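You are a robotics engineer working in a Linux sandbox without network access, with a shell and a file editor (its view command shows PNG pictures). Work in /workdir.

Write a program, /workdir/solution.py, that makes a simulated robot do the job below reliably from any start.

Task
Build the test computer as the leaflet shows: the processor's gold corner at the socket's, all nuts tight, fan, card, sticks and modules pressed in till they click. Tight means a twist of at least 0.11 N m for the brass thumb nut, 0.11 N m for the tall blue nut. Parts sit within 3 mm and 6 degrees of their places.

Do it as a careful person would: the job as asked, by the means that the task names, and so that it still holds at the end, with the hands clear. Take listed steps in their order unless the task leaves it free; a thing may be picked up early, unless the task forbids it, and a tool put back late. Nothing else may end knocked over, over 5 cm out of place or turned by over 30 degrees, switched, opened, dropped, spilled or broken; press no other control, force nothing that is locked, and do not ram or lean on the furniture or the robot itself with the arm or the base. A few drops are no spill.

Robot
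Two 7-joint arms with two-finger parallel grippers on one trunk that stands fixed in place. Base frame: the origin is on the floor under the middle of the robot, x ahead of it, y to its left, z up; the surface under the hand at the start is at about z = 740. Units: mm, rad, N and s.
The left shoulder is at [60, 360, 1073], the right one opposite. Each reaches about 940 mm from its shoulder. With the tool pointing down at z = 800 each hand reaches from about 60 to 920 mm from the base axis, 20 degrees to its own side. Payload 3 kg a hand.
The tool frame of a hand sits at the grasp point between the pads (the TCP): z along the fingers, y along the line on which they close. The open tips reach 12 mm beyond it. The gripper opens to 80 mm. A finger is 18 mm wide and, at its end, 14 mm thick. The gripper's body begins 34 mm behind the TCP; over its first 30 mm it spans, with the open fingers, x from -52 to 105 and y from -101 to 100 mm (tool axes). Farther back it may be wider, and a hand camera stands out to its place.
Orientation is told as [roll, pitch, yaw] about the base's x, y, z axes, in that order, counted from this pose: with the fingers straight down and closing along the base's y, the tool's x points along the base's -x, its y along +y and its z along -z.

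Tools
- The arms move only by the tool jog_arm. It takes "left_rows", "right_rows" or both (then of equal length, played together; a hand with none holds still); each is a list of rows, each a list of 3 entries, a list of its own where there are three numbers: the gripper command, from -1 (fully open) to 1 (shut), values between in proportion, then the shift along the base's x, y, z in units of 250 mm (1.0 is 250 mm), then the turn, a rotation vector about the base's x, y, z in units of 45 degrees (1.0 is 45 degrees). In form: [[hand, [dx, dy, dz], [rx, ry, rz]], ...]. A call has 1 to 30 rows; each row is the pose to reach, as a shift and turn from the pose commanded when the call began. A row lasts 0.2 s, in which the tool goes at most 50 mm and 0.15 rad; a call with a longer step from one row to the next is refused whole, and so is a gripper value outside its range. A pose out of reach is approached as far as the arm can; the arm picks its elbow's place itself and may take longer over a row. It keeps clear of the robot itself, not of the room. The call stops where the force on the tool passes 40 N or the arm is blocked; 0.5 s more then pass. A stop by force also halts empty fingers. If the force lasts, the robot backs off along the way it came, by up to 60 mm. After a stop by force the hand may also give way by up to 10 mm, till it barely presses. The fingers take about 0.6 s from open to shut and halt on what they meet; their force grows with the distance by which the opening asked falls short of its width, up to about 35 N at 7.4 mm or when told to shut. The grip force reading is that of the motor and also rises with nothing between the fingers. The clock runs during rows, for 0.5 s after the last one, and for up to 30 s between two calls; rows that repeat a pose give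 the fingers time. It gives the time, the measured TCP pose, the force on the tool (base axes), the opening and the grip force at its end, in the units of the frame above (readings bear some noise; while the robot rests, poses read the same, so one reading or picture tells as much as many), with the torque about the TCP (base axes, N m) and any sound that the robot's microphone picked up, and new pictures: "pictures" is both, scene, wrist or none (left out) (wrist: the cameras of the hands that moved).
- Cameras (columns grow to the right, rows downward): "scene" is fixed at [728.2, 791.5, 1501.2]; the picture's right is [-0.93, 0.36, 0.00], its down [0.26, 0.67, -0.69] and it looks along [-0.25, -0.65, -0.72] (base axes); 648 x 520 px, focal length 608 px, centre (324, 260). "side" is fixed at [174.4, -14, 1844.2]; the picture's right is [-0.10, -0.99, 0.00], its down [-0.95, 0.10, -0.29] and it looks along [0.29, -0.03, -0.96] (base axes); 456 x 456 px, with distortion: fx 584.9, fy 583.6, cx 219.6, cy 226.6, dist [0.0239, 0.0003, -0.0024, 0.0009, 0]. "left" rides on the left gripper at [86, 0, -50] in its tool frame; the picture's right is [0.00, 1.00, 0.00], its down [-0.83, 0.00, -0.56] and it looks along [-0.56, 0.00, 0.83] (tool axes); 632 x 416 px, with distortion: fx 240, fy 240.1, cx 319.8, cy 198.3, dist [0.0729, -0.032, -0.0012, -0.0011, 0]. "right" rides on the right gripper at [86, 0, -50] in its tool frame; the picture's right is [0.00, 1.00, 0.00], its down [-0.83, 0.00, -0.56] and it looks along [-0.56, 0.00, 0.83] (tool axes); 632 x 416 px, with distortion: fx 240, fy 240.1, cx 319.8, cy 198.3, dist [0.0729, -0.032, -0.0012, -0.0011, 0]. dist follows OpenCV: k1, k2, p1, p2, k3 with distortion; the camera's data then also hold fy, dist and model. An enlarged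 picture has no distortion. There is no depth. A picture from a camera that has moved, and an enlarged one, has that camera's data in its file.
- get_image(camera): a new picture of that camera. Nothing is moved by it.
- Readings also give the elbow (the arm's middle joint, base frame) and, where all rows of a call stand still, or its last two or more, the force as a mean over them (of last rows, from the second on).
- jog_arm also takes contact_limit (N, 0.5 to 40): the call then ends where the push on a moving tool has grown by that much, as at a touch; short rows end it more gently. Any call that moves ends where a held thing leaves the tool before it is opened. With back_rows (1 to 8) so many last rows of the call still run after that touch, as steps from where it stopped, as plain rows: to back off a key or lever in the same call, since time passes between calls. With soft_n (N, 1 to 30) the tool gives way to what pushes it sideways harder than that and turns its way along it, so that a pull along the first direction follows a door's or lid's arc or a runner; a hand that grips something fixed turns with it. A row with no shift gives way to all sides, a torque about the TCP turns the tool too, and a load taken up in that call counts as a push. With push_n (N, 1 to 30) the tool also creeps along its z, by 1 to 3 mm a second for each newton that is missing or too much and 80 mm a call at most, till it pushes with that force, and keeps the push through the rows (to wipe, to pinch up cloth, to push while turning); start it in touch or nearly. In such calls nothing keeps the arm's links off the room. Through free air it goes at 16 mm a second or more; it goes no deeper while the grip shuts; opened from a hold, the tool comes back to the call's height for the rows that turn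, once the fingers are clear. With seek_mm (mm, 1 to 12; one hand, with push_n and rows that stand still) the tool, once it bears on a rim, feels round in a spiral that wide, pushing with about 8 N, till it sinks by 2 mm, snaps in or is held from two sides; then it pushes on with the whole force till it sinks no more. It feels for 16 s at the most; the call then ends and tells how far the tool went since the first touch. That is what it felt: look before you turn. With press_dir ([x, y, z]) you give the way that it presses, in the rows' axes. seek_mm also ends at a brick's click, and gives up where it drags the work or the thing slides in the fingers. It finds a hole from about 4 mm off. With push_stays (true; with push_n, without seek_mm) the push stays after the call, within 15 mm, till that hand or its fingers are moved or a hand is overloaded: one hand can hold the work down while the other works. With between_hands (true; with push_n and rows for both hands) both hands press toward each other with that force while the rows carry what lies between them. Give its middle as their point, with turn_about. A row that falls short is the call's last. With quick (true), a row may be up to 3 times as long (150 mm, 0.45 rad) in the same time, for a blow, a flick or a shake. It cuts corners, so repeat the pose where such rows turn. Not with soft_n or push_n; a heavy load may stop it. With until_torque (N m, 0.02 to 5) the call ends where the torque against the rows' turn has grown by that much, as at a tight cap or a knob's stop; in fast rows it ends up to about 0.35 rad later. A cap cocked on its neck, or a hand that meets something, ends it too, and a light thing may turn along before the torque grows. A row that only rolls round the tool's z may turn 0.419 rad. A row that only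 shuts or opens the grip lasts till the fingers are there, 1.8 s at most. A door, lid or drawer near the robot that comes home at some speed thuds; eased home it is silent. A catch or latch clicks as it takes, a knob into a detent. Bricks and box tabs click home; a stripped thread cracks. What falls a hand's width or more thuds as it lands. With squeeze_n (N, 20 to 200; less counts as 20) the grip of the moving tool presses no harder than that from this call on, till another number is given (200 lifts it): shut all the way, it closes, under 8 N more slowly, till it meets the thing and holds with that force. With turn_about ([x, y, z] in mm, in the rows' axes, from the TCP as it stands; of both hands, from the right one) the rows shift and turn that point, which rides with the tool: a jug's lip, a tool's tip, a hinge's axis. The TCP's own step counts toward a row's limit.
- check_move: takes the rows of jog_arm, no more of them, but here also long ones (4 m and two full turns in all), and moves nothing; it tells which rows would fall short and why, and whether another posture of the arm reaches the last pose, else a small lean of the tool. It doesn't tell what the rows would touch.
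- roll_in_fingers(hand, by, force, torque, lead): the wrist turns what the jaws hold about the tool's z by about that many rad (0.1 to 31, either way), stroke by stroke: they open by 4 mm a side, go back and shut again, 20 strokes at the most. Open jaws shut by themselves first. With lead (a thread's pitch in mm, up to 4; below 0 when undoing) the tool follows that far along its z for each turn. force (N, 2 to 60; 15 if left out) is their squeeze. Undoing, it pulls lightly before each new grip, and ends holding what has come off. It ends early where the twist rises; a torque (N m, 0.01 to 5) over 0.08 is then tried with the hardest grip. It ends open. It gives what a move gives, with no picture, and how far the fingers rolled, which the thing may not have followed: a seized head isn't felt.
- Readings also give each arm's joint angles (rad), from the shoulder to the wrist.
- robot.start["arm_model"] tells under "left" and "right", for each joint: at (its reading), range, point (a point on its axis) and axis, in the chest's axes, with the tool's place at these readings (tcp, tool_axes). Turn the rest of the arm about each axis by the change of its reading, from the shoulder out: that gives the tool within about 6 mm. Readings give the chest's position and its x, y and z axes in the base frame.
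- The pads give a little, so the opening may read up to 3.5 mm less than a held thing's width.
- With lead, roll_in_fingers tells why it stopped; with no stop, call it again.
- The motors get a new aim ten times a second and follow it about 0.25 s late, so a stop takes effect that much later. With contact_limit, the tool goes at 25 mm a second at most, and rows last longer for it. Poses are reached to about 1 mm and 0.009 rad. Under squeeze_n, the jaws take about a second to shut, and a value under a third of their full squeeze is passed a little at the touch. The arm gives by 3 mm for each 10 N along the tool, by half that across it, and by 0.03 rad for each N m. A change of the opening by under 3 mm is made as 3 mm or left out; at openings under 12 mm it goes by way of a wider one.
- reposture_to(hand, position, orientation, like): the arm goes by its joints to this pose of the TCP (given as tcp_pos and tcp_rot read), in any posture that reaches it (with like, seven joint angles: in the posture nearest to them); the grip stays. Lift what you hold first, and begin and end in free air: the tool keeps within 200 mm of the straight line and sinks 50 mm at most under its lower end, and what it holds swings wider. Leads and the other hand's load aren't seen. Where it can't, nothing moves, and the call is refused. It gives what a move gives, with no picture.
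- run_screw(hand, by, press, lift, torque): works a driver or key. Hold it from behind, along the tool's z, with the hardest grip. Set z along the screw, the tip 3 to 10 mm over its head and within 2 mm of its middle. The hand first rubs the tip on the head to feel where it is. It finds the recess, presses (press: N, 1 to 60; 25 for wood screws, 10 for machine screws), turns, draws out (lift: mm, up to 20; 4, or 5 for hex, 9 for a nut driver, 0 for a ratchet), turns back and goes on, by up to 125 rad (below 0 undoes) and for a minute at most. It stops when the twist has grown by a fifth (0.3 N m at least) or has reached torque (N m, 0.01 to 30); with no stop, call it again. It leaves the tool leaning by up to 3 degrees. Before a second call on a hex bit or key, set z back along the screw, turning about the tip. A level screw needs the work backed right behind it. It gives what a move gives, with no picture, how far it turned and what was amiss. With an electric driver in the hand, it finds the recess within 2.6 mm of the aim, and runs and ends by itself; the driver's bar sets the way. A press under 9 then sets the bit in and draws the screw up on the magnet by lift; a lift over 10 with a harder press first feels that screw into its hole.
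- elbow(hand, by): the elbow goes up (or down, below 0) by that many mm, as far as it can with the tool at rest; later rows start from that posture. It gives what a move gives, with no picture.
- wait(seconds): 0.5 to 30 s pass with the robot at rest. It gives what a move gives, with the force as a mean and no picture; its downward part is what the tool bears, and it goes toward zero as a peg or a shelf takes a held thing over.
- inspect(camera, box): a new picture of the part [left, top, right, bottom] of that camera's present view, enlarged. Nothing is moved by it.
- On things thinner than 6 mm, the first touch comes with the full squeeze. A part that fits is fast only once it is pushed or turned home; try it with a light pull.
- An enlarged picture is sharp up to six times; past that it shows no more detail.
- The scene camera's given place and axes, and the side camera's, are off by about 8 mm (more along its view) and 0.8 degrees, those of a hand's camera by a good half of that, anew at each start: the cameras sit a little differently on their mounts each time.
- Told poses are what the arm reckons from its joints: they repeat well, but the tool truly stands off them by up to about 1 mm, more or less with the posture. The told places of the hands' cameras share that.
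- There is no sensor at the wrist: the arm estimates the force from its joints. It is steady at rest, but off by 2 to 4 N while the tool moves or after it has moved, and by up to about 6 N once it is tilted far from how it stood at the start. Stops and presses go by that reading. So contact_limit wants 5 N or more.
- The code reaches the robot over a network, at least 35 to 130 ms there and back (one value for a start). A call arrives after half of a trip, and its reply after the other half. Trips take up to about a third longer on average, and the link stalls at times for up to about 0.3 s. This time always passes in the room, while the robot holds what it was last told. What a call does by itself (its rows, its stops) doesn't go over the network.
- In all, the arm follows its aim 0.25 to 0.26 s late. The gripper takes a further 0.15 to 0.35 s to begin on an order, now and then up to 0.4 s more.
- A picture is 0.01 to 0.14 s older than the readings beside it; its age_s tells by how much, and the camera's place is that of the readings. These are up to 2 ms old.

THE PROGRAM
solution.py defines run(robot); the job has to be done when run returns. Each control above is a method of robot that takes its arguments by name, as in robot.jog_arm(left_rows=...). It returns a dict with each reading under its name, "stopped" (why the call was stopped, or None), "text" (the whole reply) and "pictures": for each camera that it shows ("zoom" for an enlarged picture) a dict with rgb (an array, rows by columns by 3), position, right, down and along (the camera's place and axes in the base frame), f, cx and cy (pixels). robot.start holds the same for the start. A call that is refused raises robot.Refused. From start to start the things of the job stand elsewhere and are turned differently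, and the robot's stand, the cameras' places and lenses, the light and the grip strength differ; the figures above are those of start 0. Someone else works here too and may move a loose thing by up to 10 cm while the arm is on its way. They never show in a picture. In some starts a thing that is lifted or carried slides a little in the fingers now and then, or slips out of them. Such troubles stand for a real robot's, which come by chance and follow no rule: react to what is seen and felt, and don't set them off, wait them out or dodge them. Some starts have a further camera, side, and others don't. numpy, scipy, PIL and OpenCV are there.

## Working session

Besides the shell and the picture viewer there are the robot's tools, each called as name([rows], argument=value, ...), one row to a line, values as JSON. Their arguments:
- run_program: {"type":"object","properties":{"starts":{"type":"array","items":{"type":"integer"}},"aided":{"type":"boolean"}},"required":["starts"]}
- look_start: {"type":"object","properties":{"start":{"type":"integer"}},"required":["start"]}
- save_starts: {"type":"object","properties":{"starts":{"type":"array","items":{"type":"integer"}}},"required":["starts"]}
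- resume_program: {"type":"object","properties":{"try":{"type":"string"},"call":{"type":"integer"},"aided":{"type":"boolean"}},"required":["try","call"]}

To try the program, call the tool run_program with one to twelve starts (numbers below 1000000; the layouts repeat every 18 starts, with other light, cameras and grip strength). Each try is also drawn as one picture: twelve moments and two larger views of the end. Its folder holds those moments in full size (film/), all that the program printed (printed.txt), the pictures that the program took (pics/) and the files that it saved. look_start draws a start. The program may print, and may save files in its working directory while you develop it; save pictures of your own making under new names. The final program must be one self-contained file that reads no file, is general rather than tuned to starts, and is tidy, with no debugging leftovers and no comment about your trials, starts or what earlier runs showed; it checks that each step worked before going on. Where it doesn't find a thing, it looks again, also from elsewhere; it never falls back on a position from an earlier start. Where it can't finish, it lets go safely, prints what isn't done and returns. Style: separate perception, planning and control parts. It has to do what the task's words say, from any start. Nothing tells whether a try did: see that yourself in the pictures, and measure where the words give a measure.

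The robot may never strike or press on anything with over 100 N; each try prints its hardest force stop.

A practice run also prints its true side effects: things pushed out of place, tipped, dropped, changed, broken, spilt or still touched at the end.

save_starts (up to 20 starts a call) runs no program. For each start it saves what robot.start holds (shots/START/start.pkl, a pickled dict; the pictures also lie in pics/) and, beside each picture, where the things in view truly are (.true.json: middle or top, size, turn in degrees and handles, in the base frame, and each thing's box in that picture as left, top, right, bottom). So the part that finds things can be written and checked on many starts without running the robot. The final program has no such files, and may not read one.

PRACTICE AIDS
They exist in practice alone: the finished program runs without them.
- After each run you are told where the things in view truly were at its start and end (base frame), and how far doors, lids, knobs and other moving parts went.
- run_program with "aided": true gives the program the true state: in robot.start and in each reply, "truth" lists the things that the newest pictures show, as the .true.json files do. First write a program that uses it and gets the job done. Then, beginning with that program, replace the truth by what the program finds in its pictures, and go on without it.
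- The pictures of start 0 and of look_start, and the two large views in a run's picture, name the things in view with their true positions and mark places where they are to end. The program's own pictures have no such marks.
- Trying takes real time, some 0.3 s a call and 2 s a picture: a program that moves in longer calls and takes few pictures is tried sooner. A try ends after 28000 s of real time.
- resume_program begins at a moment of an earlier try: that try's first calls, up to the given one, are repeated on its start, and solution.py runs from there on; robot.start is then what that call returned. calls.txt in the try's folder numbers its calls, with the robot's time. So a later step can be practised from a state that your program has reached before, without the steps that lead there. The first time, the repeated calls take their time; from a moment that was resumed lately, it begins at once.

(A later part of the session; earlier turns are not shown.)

View /workdir/v/a.png

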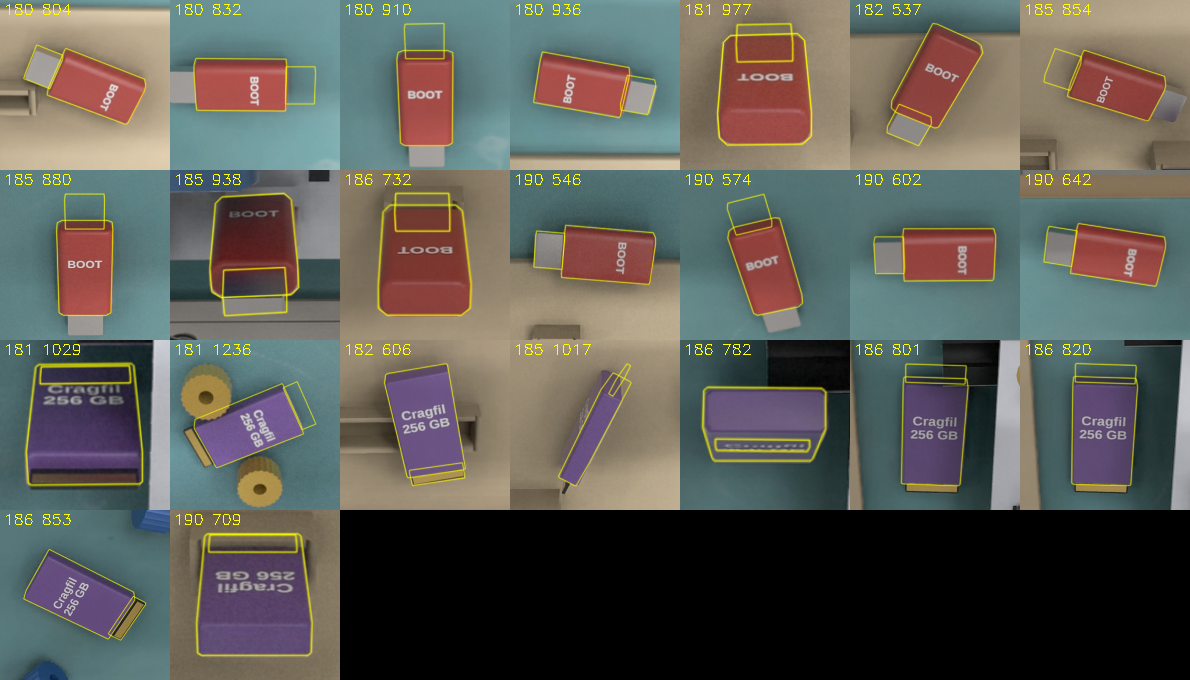

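```bash
cd /workdir; ls; wc -l src/*; cat dev/build.sh; cat dev/cfg.json; ls runs | tail -20
```

```text
__pycache__
dev
mosaic.py
pics
runs
shots
solution.py
src
start0
v
    33 src/00_head.py
   204 src/10_geom.py
    42 src/20_robot.py
   220 src/22_parts.py
   236 src/30_view.py
    14 src/32_camera.py
   239 src/34_find.py
   191 src/36_scene.py
   125 src/40_arm.py
    80 src/42_clear.py
   542 src/44_plan.py
   158 src/50_hand.py
   178 src/52_eyes.py
   417 src/54_handling.py
   181 src/60_job.py
  2860 total
#!/bin/bash
# build.sh [extra files]: solution.py = src + extras
cd /workdir; cat src/*.py "$@" | sed -e :a -e '/^\n*$/{$d;N;ba' -e '}' > solution.py; python3 -m py_compile solution.py
{"skip":[2,5],"drop":["proc","heat","fan","mem","net","red","purple","yellow"]}
028_start150
028_start151
028_start152
028_start154
028_start159
028_start161
029_start165
029_start170
029_start171
029_start173
029_start174
029_start175
029_start176
029_start178
030_start180
030_start181
030_start182
030_start185
030_start186
030_start190
```

```bash
cd /workdir; cat src/60_job.py src/54_handling.py
```

```text
# ---------------------------------------------------------------------------
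# The job
# ---------------------------------------------------------------------------

# Where the cameras look when they search the bench, about the tray's middle.
SEARCH_TARGETS = [(-40, -60), (-40, 200), (-60, 430), (-60, 680), (130, 690)]
# For one search after another: the hand's yaw, a sideways shift of the targets and the camera's distance.
SEARCH_STYLES = [(0, 0, 350), (-60, 60, 290), (60, -60, 290), (0, 110, 250)]
TRAY_OUTLOOKS = [tool_pose((540, -300, 1060), 0, 22), tool_pose((600, -220, 1080), 0, 15),
                 tool_pose((500, -380, 1040), 30, 22)]
MOST_TROUBLES, MOST_MOVES = 12, 50


def get_ready(hands):
    """Calibrate both cameras and find the tray and the leaflet; gives the scene."""
    for hand in hands.values():
        for x in (560, 470, 520):
            hand.go(tool_pose((x, 300 * hand.arm.sign, 970), 0, 15))
            if hand.calibrate() > 0.35:
                break
    hand = hands['right']
    for outlook in TRAY_OUTLOOKS:
        hand.go(outlook)
        tray = find_tray(hand.view(), hand.view)
        if tray is not None:
            return Scene(tray, measure_leaflet(hand, tray))
    raise Trouble('the parts tray is not to be seen')


class Job:
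    """Takes the leaflet's steps in their order."""

    def __init__(self, link, hands, scene):
        self.scene, self.hands = scene, hands
        self.handling = Handling(link, hands, scene)
        self.planner = self.handling.planner
        self.search_styles = itertools.cycle(SEARCH_STYLES)
        self.under_board = False

    def open_places(self, places):
        return [place for place in places if not (self.scene.at(place) and self.scene.at(place).done)]

    def build(self):
        self.search()
        if not (self.scene.of(FRAME) or self.search(FRAME) or self.search(FRAME)):
            raise Trouble('the frame is not to be seen')
        for places in STEPS:
            self.take_step(places)

    def take_step(self, places):
        troubles, unmended = 0, None
        for _ in range(MOST_MOVES):
            try:
                trouble, unmended = unmended, None
                if trouble:
                    self.recover(trouble)
                if not self.open_places(places):
                    return
                self.advance(self.open_places(places))
            except Trouble as trouble:
                troubles, unmended = troubles + 1, trouble
                print(f'Trouble: {trouble}.')
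                if troubles >= MOST_TROUBLES:
                    break
        raise Trouble(f'the {places[0].kind.name} does not get to its place')

    def advance(self, places):
        """Do the next thing that these places need."""
        kind = places[0].kind
        seated = next(filter(None, map(self.scene.at, places)), None)
        doubtful = next((thing for thing in self.scene.loose(kind) if thing.doubtful and kind is not BOARD), None)
        if self.scene.leads:
            self.follow(self.scene.leads.pop())
        elif seated:
            self.handling.make_fast(seated)
        elif doubtful:
            self.settle_doubt(doubtful, places)
        elif self.scene.loose(kind):
            self.handling.carry_out(self.next_transfer(places))
        else:
            self.find(kind)

    def settle_doubt(self, thing, places):
        """Examine a part; it may turn out to be gone, or to sit in one of these places."""
        if self.handling.examine(thing):
            thing.place = next((place for place in places if self.scene.sits(place, thing.pose)), None)
        else:
            self.scene.things.remove(thing)

    def next_transfer(self, places):
        transfer = next((transfer for transfer in self.planner.transfers(places) if transfer.thing), None)
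        if transfer is None:
            self.planner.shunned.clear()
            for thing in self.scene.loose(places[0].kind):
                self.scene.lose(thing)
            raise Trouble(f'no {places[0].kind.name} can be brought to its place')
        return transfer

    def search(self, kind=None):
        """Look the bench over, each time from other places, till one more part of a kind is found."""
        yaw, offset, distance = next(self.search_styles)
        known, traces = len(self.scene.of(kind)), []
        for x, y in SEARCH_TARGETS[::-1 if self.planner.busy_side == 'left' else 1]:
            view = self.handling.look_around(
                self.handling.look_at(carry(self.scene.tray, (x, y + offset, 0)), distance, yaw=yaw))
            if len(self.scene.of(kind)) > known:
                return True
            traces += self.scene.traces(view, kind)[:1] if kind else []
        return self.track_down(kind, traces)

    def track_down(self, kind, traces):
        """Examine spots that show a kind's colours, till one turns out to be such a part."""
        tried = []
        for spot in traces if kind not in (FRAME, BOARD) else ():
            if len(tried) < 3 and all(length(spot - other) > 15 + kind.radius / 2 for other in tried):
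                tried.append(spot)
                thing = Thing(kind, shift(*spot - kind.middle))
                if self.handling.examine(thing):
                    self.scene.things.append(thing)
                    return True
        return False

    def find(self, kind):
        """Look for a part that has not been seen: by turns under the loose mainboard and all over the bench."""
        self.under_board = not self.under_board
        for board in self.scene.loose(BOARD) if self.under_board else ():
            covered = self.scene.covered(board.pose)
            transfer = self.planner.uncovering(board) if len(covered) else NO_TRANSFER
            if transfer.thing:
                self.scene.expect(kind, covered.mean(0))
                return self.handling.carry_out(transfer)
        if not self.search(kind):
            raise Trouble(f'no {kind.name} is to be seen')

    def follow(self, lead):
        """Look for a missing part about a spot, from several sides."""
        spot, traces = np.r_[lead.spot[:2], self.scene.support(lead.spot, lead.kind)], []
        for yaw in (0, -70, 70):
            if len(self.scene.of(lead.kind)) < lead.count:
                hand = self.handling.look_at(spot, 270, yaw=yaw)
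                for view in self.handling.look_around(hand), hand.view(spot + 60 * STAR):
                    traces += self.scene.traces(view, lead.kind)[:2]
        if len(self.scene.of(lead.kind)) < lead.count:
            self.track_down(lead.kind, sorted(traces, key=lambda trace: length(trace - spot)))

    def recover(self, trouble):
        """Get the hand clear of the work, and draw the lesson from a trouble."""
        hand = self.hands[self.planner.busy_side]
        if hand.position[2] < TABLE + 150:
            hand.go(shift(z=45) @ hand.aim, step=10, contact_limit=15)
        if isinstance(trouble, BuildMoved):
            find_build(self.handling.look_at(self.scene.base.middle, 330), self.scene)
        if isinstance(trouble, Misfit):
            self.start_over(trouble.thing)

    def start_over(self, thing):
        """A part that has twice failed to go home is taken anew, a keyed one the other way round."""
        thing.misfits += 1
        if thing.misfits % 2 == 0:
            thing.place = None
            thing.pose = thing.pose @ turn(z=180 * (thing.kind in KEYED))

    def finish(self):
        for hand in self.hands.values():
            self.handling.follow_route(hand, REST_POSES[hand.side])


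def run(robot):
    link = Link(robot)
    hands = {side: Hand(link, side) for side in ('left', 'right')}
    undone = [place for places in STEPS for place in places]
    try:
        job = Job(link, hands, get_ready(hands))
        try:
            job.build()
        finally:
            undone = job.open_places(undone)
            job.finish()
    except Trouble as trouble:
        print(f'Stopped: {trouble}.')
    print('Not done: ' + ', '.join(place.kind.name for place in undone) if undone else 'The computer is built.')
# ---------------------------------------------------------------------------
# Control: moving, taking and fitting parts
# ---------------------------------------------------------------------------

REST_POSES = {'left': tool_pose((620, 480, 1040)), 'right': tool_pose((620, -360, 1040))}
TOUCH_N, FEEL_N, PRESS_N = 6, 8, 30
THREAD_PITCH = 0.8
# What shows that a nut is tight: the mm by which it pries the pads apart, and the N m with which it resists.
PRYING, FIRM_TWIST = 0.45, 0.25


class Handling:
    """What the hands can do with the parts."""

    def __init__(self, link, hands, scene):
        self.link, self.hands, self.scene = link, hands, scene
        self.planner = Planner(scene, {side: hand.arm for side, hand in hands.items()})

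    # Moving and looking

    def travel(self, hand, target, load=None, opening=None):
        """Go to a pose over all that stands in the way; the other hand makes room first."""
        for other in self.hands.values():
            if other is not hand and length(other.position - REST_POSES[other.side][:3, 3]) > 20:
                self.follow_route(other, REST_POSES[other.side])
        self.planner.busy_side = hand.side
        self.follow_route(hand, target, load, opening)

    def follow_route(self, hand, target, load=None, opening=None):
        points = [body_skin()[::3], finger_skin(OPEN, 40.0, 0.0)[::3]]
        if load:
            points.append(carry(load.pose, load.thing.kind.skin))
        passage = self.planner.setting(load and load.thing).passage(
            hand.side, hand.joints, hand.aim, target, np.vstack(points), bool(load))
        rise, *stops = passage.stops[1:]
        if opening is not None:
            if length((rise - hand.aim)[:2, 3]) < 1 and length(turn_between(rise, hand.aim)) < 1:
                self.move(hand, rise)
            hand.opening = opening
        self.move(hand, rise, *stops, load=load)
        if passage.onward:
            hand.take_posture(passage.onward[0], passage.posture)
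            self.move(hand, *passage.onward, load=load)

    def move(self, hand, *targets, load=None, **options):
        """A move through free air, which has to arrive."""
        stopped = hand.go(*targets, **options)['stopped']
        if not stopped and 3 < length(hand.position - targets[-1][:3, 3]) < 20 and length(hand.reading('ft_force')) < 8:
            stopped = hand.go(targets[-1], **options)['stopped']
        if load:
            load.check()
        if length(hand.position - targets[-1][:3, 3]) > 4 or length(turn_between(hand.pose, targets[-1])) > 3:
            raise Trouble(f'the {hand.side} hand did not arrive: {stopped or "out of reach"}')

    def look_at(self, target, distance, **wishes):
        """Bring a camera to bear on a point; gives its hand."""
        stance = self.planner.setting().vantage(np.asarray(target, float), distance, **wishes)
        if stance.side is None:
            raise Trouble('no camera gets to see that place')
        self.travel(self.hands[stance.side], stance.tool, opening=OPEN)
        return self.hands[stance.side]

    def look_around(self, hand):
        view = hand.view()
        self.scene.take_in(view, hand.view)
        return view

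    def examine(self, thing):
        """Look at a doubtful part from three sides; False if it is not there."""
        kind, spot, views = thing.kind, thing.middle, []
        for yaw in (-75, 0, 75):
            hand = self.look_at(spot, 170 + kind.radius, yaw=yaw, pitch=6)
            view = hand.view(spot + (kind.radius + 25) * STAR)
            views.append(view.behind(self.scene.blockers([thing])))
        return resolve(views, self.scene, thing)

    def check_build(self, hand, place=None, load=None):
        if not measure_build(hand, self.scene, place, load):
            raise BuildMoved('the build is not where it was')

    # Taking and putting

    def carry_out(self, transfer):
        hand = self.hands[transfer.pick.side]
        if transfer.hold is None:
            return self.drag(hand, transfer)
        if transfer.place is BOARD_PLACE:
            self.travel(hand, shift(-60, 0, 120) @ transfer.put.tool, opening=OPEN)
            self.check_build(hand)
        load = self.pick(hand, transfer)
        try:
            self.move(hand, backed(hand.aim, 16), load=load, step=5)
            if transfer.handover:
                load = self.hand_over(load, self.hands[transfer.put.side], transfer.handover)
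            if transfer.place:
                self.seat(load, transfer.place, transfer.put.part)
            else:
                self.set_down(load, transfer.put.part)
        except Trouble:
            self.planner.shunned += [transfer.pick, transfer.put]
            self.put_back(load)
            raise

    def drag(self, hand, transfer):
        """Draw a part along under the tips of the shut fingers."""
        start, end = transfer.pick.tool, transfer.put.tool
        self.planner.shunned.append(transfer.pick)
        self.travel(hand, shift(z=20) @ start, opening=0.0)
        self.scene.lose(transfer.thing)
        hand.go(shift(z=-3) @ start, step=3, contact_limit=TOUCH_N)
        hand.go(at_height(end, hand.aim[2, 3]), step=3, push_n=TOUCH_N)
        self.withdraw(hand)

    def pick(self, hand, transfer):
        """Measure a part from close by and shut the fingers on it."""
        thing, hold, stance = transfer.thing, transfer.hold, transfer.pick
        relief = self.planner.setting().relief
        outlook = lookout(stance.tool)
        self.planner.shunned.append(stance)
        self.travel(hand, shift(z=np.clip(8 - relief.sinking(outlook, hold.fingers, 4), 0, 40)) @ outlook,
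                    opening=min(OPEN, hold.opening + 16))
        before, thing.doubtful = thing.pose, True
        if not thing.askew and not find_again(hand, self.scene, thing):
            self.scene.lose(thing)
            self.look_around(hand)
            raise Trouble(f'the {thing.kind.name} is not where it was')
        pose = thing.pose @ inverse(before) @ stance.part
        tool = pose @ hold.tool
        blocked = -self.planner.setting(thing).relief.sinking(tool, hold.fingers, 0)
        if blocked > 1.5:
            raise Trouble(f'there is no room for the hand at the {thing.kind.name}')
        tool = shift(z=max(0.0, blocked)) @ tool
        hand.opening = hold.opening
        self.move(hand, backed(tool, 45), *[backed(tool, 26)] * 2)
        hand.go(*[backed(tool, height) for height in (4, 2.5, 1.2, 0)], step=5, contact_limit=10)
        if hand.position[2] - tool[2, 3] > 2.5:
            raise Trouble(f'the fingers met something at the {thing.kind.name}')
        hand.set_fingers(0)
        less, more = (0.55 * hold.pinch.width, 4) if hold.pinch.rough else (3.5, 1.5)
        if not -less < hand.width - hold.pinch.width < more or (thing.fallen and length(hand.reading('ft_force')) > 22):
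            hand.set_fingers(hold.opening)
            raise Trouble(f'the fingers did not get the {thing.kind.name}')
        self.planner.shunned.pop()
        thing.doubtful = False
        return Load(hand, thing, hold, pose, self.scene.screens)

    def hand_over(self, load, taker, handover):
        """Pass a part to the other hand; gives that hand's load."""
        giver, hold = load.hand, handover.hold

        def aside(hand, tool):
            return shift(y=210 * hand.arm.sign) @ tool @ shift(z=-70)

        self.travel(giver, aside(giver, handover.part @ load.hold.tool), load)
        self.follow_route(taker, aside(taker, handover.part @ hold.tool), opening=hold.opening + 10)
        if load.update() > 8:
            raise Trouble(f'the {load.thing.kind.name} has slid too far to be handed over')
        giving, taking = handover.part @ inverse(load.pose), handover.part @ hold.tool
        try:
            self.move(giver, giving, giving, load=load)
            self.move(taker, *[taking @ shift(z=-45)] * 2)
            self.move(taker, taking, step=5, contact_limit=10, load=load)
            taker.set_fingers(0)
            if not -3.5 < taker.width - hold.pinch.width < 2.5:
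                raise Trouble(f'the other hand did not get the {load.thing.kind.name}')
            grasp = inverse(taker.pose) @ giver.pose @ load.pose
            giver.set_fingers(load.hold.release)
        except Trouble:
            taker.set_fingers(hold.opening + 10)
            taker.go(taker.aim @ shift(z=-50), aside(taker, taking))
            giver.go(aside(giver, giving))
            raise
        giver.go(giving @ shift(z=-70), aside(giver, giving), step=25)
        taker.go(aside(taker, taking))
        return Load(taker, load.thing, hold, taker.pose @ grasp)

    def lower(self, load, goal, entry, enough=0.0):
        """Bring a part down toward its goal till it touches; gives how far above that it is.

        The fingers keep off the work, if the part gets low enough without that.
        """
        hand, tool = load.hand, goal @ inverse(load.pose)
        start = shift(z=entry + 6) @ tool
        sinking = self.planner.setting(load.thing).relief.sinking(start, load.hold.fingers)
        if sinking < -1:
            raise Trouble(f'there is no room to put the {load.thing.kind.name}')
        self.move(hand, start, start, load=load, step=20)
        sinking += -1.0 if entry + 7 - sinking < enough else 1.5
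        hand.go(shift(z=-np.clip(sinking, 0, entry + 8.5)) @ start, step=3, contact_limit=TOUCH_N)
        return self.height(load, goal)

    def height(self, load, goal):
        load.check()
        return (load.hand.pose @ load.pose)[2, 3] - goal[2, 3]

    def let_go(self, load):
        hand = load.hand
        hand.set_fingers(load.hold.release)
        if hand.width > load.hold.release + 1:
            hand.set_fingers(hand.width + 8)
        self.withdraw(hand)

    def withdraw(self, hand):
        """Up from the work, to where the camera sees it well."""
        work = hand.aim
        self.move(hand, *[backed(work, 28)] * 2, lookout(work), step=14)

    def set_down(self, load, goal):
        """Put a part on the bench, or back into its holder."""
        hand, thing, rough = load.hand, load.thing, load.hold.pinch.rough
        slotted = thing.kind in KEYED and goal[2, 2] > 0.9
        entry = 16 if rough or slotted else 4
        self.travel(hand, shift(z=entry + 25) @ goal @ inverse(load.pose), load)
        if not rough:
            load.update()
        if self.lower(load, goal, entry) > 5 and slotted:
            hand.seek(FEEL_N)
        if self.height(load, goal) > 6 and not rough:
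            raise Trouble(f'the {thing.kind.name} met something on its way down')
        thing.pose = at_height(hand.pose @ load.pose, goal[2, 3])
        self.let_go(load)
        if rough or not find_again(hand, self.scene, thing):
            self.scene.lose(thing)

    def put_back(self, load):
        """After a trouble: return the part to where it came from or to a free spot, or else forget where it is."""
        hand, thing = load.hand, load.thing
        if load.held and load.origin[2, 3] < TABLE + 100:
            with contextlib.suppress(Trouble):
                self.set_down(load, load.origin)
        if load.held:
            spare = self.planner.setting(thing).laying(thing, hand.side, load.hold)
            with contextlib.suppress(Trouble):
                if spare.side:
                    self.set_down(load, spare.part)
        if load.held:
            hand.go(at_height(hand.aim, TABLE), step=4, contact_limit=TOUCH_N)
        if hand.opening == 0:
            thing.pose = hand.pose @ load.pose
            hand.set_fingers(load.hold.release)
            self.scene.lose(thing)

    def seat(self, load, place, planned):
        """Bring a part onto its stud or into its slot and let go; it may also have clicked or slipped into it."""
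        hand, thing, clicks = load.hand, load.thing, self.link.clicks
        spin = inverse(self.planner.goal(place)) @ planned
        spin = turn(z=min(thing.kind.turns, key=lambda yaw: abs(wrap(yaw - heading(spin[:, 0])))))
        try:
            self.insert(load, place, spin)
        except Trouble:
            off = (hand.pose @ load.pose - self.scene.pose_of(place))[:3, 3]
            if length(off[:2]) > 15 or (load.held and self.link.clicks == clicks):
                raise
        thing.pose = self.scene.pose_of(place) @ spin
        thing.place, thing.done = place, place.fixing == 'press' and self.link.clicks > clicks
        self.let_go(load)
        self.check_seated(hand, thing)

    def insert(self, load, place, spin):
        """Lower a part till it is on its stud or in its slot, and press it if it is held over its middle."""
        hand, clicks = load.hand, self.link.clicks
        presses = place.fixing == 'press' and length(load.hold.pinch.spot[:2]) < 5

        def hover():
            return shift(z=place.entry + 32) @ self.scene.pose_of(place) @ spin @ inverse(load.pose)

        self.travel(hand, hover(), load)
        for attempt in range(3):
            for _ in range(3):
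                if load.update() < 3:
                    break
                self.move(hand, hover(), load=load)
            if place is not BOARD_PLACE:
                self.check_build(hand, place, load)
            goal = self.scene.pose_of(place) @ spin
            height = self.lower(load, goal, place.entry, place.inside - 7)
            if self.link.clicks == clicks and (presses or height > place.inside):
                hand.seek(PRESS_N if presses else FEEL_N)
                height = self.height(load, goal)
            if -2.5 < height <= place.inside or self.link.clicks > clicks:
                return
            self.move(hand, shift(z=12) @ hand.aim, hover(), load=load, step=10)
        raise Misfit(load.thing, 'does not go in')

    def check_seated(self, hand, thing):
        """Look whether a part that was just let go is in its place; if not, it counts as lost."""
        place = thing.place
        for second_look in (False, True):
            if second_look:
                self.check_build(hand, place)
            merit, pose = measure_seated(hand, self.scene, thing, place.entry + 4)
            if thing.done or (merit > STILL_THERE and self.scene.sits(place, pose)):
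                thing.done = thing.done or not place.fixing
                level = self.scene.pose_of(place)[2, 3]
                thing.pose = at_height(pose, level) if thing.done and place is not BOARD_PLACE else pose
                return
        self.scene.lose(thing)
        raise Trouble(f'the {thing.kind.name} is not in its place')

    # Making fast

    def make_fast(self, thing):
        if thing.place.fixing == 'screw':
            self.screw_home(thing)
        elif thing.place.fixing == 'press':
            self.press_home(thing)
        else:
            self.check_seated(self.look_at(thing.middle, 170 + thing.kind.radius), thing)

    def press_home(self, thing):
        """Press a part that stands in its slot with shut fingers, till it clicks."""
        stance, clicks = self.planner.setting(thing).crowning(thing), self.link.clicks
        if stance.side is None:
            raise Trouble(f'no hand gets to press the {thing.kind.name}')
        hand, before = self.hands[stance.side], self.scene.base.pose
        self.planner.shunned.append(stance)
        self.travel(hand, shift(z=45) @ stance.tool, opening=0.0)
        self.check_build(hand, thing.place)
        tool = self.scene.base.pose @ inverse(before) @ stance.tool
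        self.move(hand, *[shift(z=thing.place.entry + 6) @ tool] * 2, step=20)
        for _ in range(2):
            if self.link.clicks == clicks:
                hand.go(shift(z=-2) @ tool, step=3, contact_limit=TOUCH_N)
                hand.press(PRESS_N)
        thing.done = self.link.clicks > clicks
        hand.opening = 40.0
        self.withdraw(hand)
        self.check_seated(hand, thing)
        if not thing.done:
            raise Misfit(thing, 'did not click')

    def screw_home(self, nut):
        """Turn a nut that sits on its stud, stroke by stroke, till it is tight."""
        sweep = self.planner.setting(nut).sweep(nut)
        if sweep.cost == np.inf:
            raise Trouble(f'no hand gets to turn the {nut.kind.name}')
        hand = self.hands[sweep.side]
        outlook = shift(z=LOOK_BACK - 10) @ Turning(hand, sweep, self.scene.pose_of(nut.place), 0.0).tool(sweep.first)
        self.travel(hand, outlook, opening=sweep.hold.opening)
        self.check_build(hand, nut.place)
        self.check_seated(hand, nut)
        turning = Turning(hand, sweep, self.scene.pose_of(nut.place), self.standing_out(nut))
        self.move(hand, *[shift(z=22) @ turning.tool(sweep.first)] * 2)
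        hand.go(turning.tool(sweep.first), step=5, contact_limit=10)
        try:
            tight = turning.tighten()
        finally:
            hand.set_fingers(sweep.hold.opening)
        self.withdraw(hand)
        self.check_build(hand, nut.place)
        self.check_seated(hand, nut)
        if not tight or self.standing_out(nut) > 2.5:
            raise Trouble(f'the {nut.kind.name} is not tight')
        nut.pose, nut.done = self.scene.pose_of(nut.place), True

    def standing_out(self, thing):
        return max(0.0, (thing.pose - self.scene.pose_of(thing.place))[2, 3])


class Turning:
    """A hand at work on a nut, which is thought to stand so high above its seat."""

    def __init__(self, hand, sweep, seat, height):
        self.hand, self.sweep, self.seat, self.height = hand, sweep, seat[:3, 3], height
        self.span = sweep.first - sweep.last

    def tool(self, yaw):
        return shift(*self.seat + self.height * UP) @ turn(z=yaw) @ self.sweep.hold.tool

    def arc(self, start, end):
        step = 22.5 if lean_of(self.sweep.hold.tool) < 0.5 else 8.0
        return np.linspace(start, end, int(np.ceil(abs(end - start) / step)) + 1)

    def regrip(self, yaw):
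        """The rows that let go at this yaw, turn back and take the nut anew."""
        back = [(self.tool(yaw), self.sweep.hold.opening) for yaw in self.arc(yaw, self.sweep.first)]
        return back + [(back[-1][0], 0.0)]

    def play(self, rows):
        """Play rows that end with the fingers shut on the nut."""
        for start in range(0, len(rows), 30):
            stopped = self.hand.jog(*zip(*rows[start:start + 30]))['stopped']
            if stopped:
                raise Trouble(f'the turning was stopped: {stopped}')
        if abs(self.hand.width - self.sweep.hold.pinch.width + 1) > 2.5:
            raise Trouble('the fingers lost the nut')

    def screw(self, turns):
        rows, yaws = [], self.arc(self.sweep.first, self.sweep.last)
        for _ in range(int(round(turns * 360 / self.span))):
            for yaw in yaws[1:]:
                self.height = max(0.0, self.height - THREAD_PITCH * (yaws[0] - yaws[1]) / 360)
                rows.append((self.tool(yaw), 0.0))
            rows += self.regrip(yaws[-1])
        self.play(rows)

    def slips(self):
        """Whether the nut stands against the full grip, so that its corners pry the pads apart."""
        widths = [self.hand.width]
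        for yaw in self.sweep.first - np.arange(8, min(self.span, 64) + 1, 8):
            self.play([(self.tool(yaw), 0.0)])
            widths.append(self.hand.width)
            if np.ptp(widths) > PRYING and self.hand.reading('wrist_torque')[2] > FIRM_TWIST:
                return True
        self.play(self.regrip(yaw))
        return (widths - np.minimum.accumulate(widths)).max() > PRYING

    def tighten(self):
        self.play([(self.hand.aim, 0.0)] * 2)
        self.screw(self.height / THREAD_PITCH)
        for _ in range(8):
            if self.slips():
                return True
            self.screw(0.75)
        return False
```

```bash
cd /workdir; echo '{}' > dev/cfg.json; dev/build.sh; wc -l solution.py; grep -n "open(\|pickle\|json" solution.py | head; cp -r src /tmp/src_p4
```

```text
2860 solution.py
```

run_program(starts=[199])

```text
start 199: the program ran to its end; ended at 1964 s after 989 calls; force stops 0; side effects: none; picture: runs/031_start199/film.png
truly, at the start (base frame, mm): small mainboard middle [542.0, 294.0, 772.0], turned 114.0 degrees; orange board spacer middle [570.0, 160.0, 747.0], turned 84.0 degrees; orange board spacer middle [439.0, 121.0, 747.0], turned 81.0 degrees; small processor middle [573.0, -210.0, 757.0], turned -90.0 degrees; heat sink middle [548.0, -500.0, 755.0], turned 69.0 degrees; brass thumb nut middle [447.0, 271.0, 747.0], turned 149.0 degrees; brass thumb nut middle [469.0, 164.0, 747.0], turned -169.0 degrees; brass thumb nut middle [464.0, 20.0, 747.0], turned 5.0 degrees; brass thumb nut middle [506.0, 41.0, 747.0], turned -32.0 degrees; tall blue nut middle [466.0, -64.0, 755.0], turned -110.0 degrees; tall blue nut middle [462.0, -150.0, 749.0], turned 85.0 degrees; white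 sink fan middle [572.0, -297.0, 752.0], turned -81.0 degrees; blue memory stick middle [717.0, -335.0, 762.0], turned -90.0 degrees; blue memory stick middle [675.0, -335.0, 762.0], turned -90.0 degrees; green network card middle [675.0, -202.0, 776.0], turned -90.0 degrees; yellow power module middle [623.0, -370.0, 764.0], turned -90.0 degrees
truly, at the end (base frame, mm): small mainboard middle [622.0, -19.0, 797.0], turned -90.0 degrees; orange board spacer middle [698.0, 77.0, 775.0], turned 158.0 degrees; orange board spacer middle [547.0, -115.0, 775.0], turned 127.0 degrees; orange board spacer middle [698.0, -115.0, 775.0], turned -10.0 degrees; small processor middle [623.0, -37.0, 790.0], turned -90.0 degrees; heat sink middle [622.0, -38.0, 808.0], turned -90.0 degrees; brass thumb nut middle [546.0, -116.0, 791.0], turned 106.0 degrees; brass thumb nut middle [546.0, 76.0, 791.0], turned 112.0 degrees; brass thumb nut middle [698.0, 77.0, 791.0], turned -27.0 degrees; brass thumb nut middle [698.0, -115.0, 791.0], turned -9.0 degrees; tall blue nut middle [622.0, 13.0, 817.0], turned 178.0 degrees; tall blue nut middle [622.0, -87.0, 817.0], turned -1.0 degrees; white sink fan middle [622.0, -38.0, 827.0], turned -180.0 degrees; blue memory stick middle [576.0, -37.0, 803.0], turned -90.0 degrees; blue memory stick middle [668.0, -37.0, 803.0], turned -90.0 degrees; green network card middle [621.0, 53.0, 818.0], turned -90.0 degrees
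Trouble: the fingers did not get the brass nut.
Trouble: the processor is not in its place.
Trouble: the processor slipped out of the fingers.
Trouble: the processor slipped out of the fingers.
Trouble: the blue nut slipped out of the fingers.
Trouble: the memory stick slipped out of the fingers.
Trouble: the right hand did not arrive: out of reach.
The computer is built.
```

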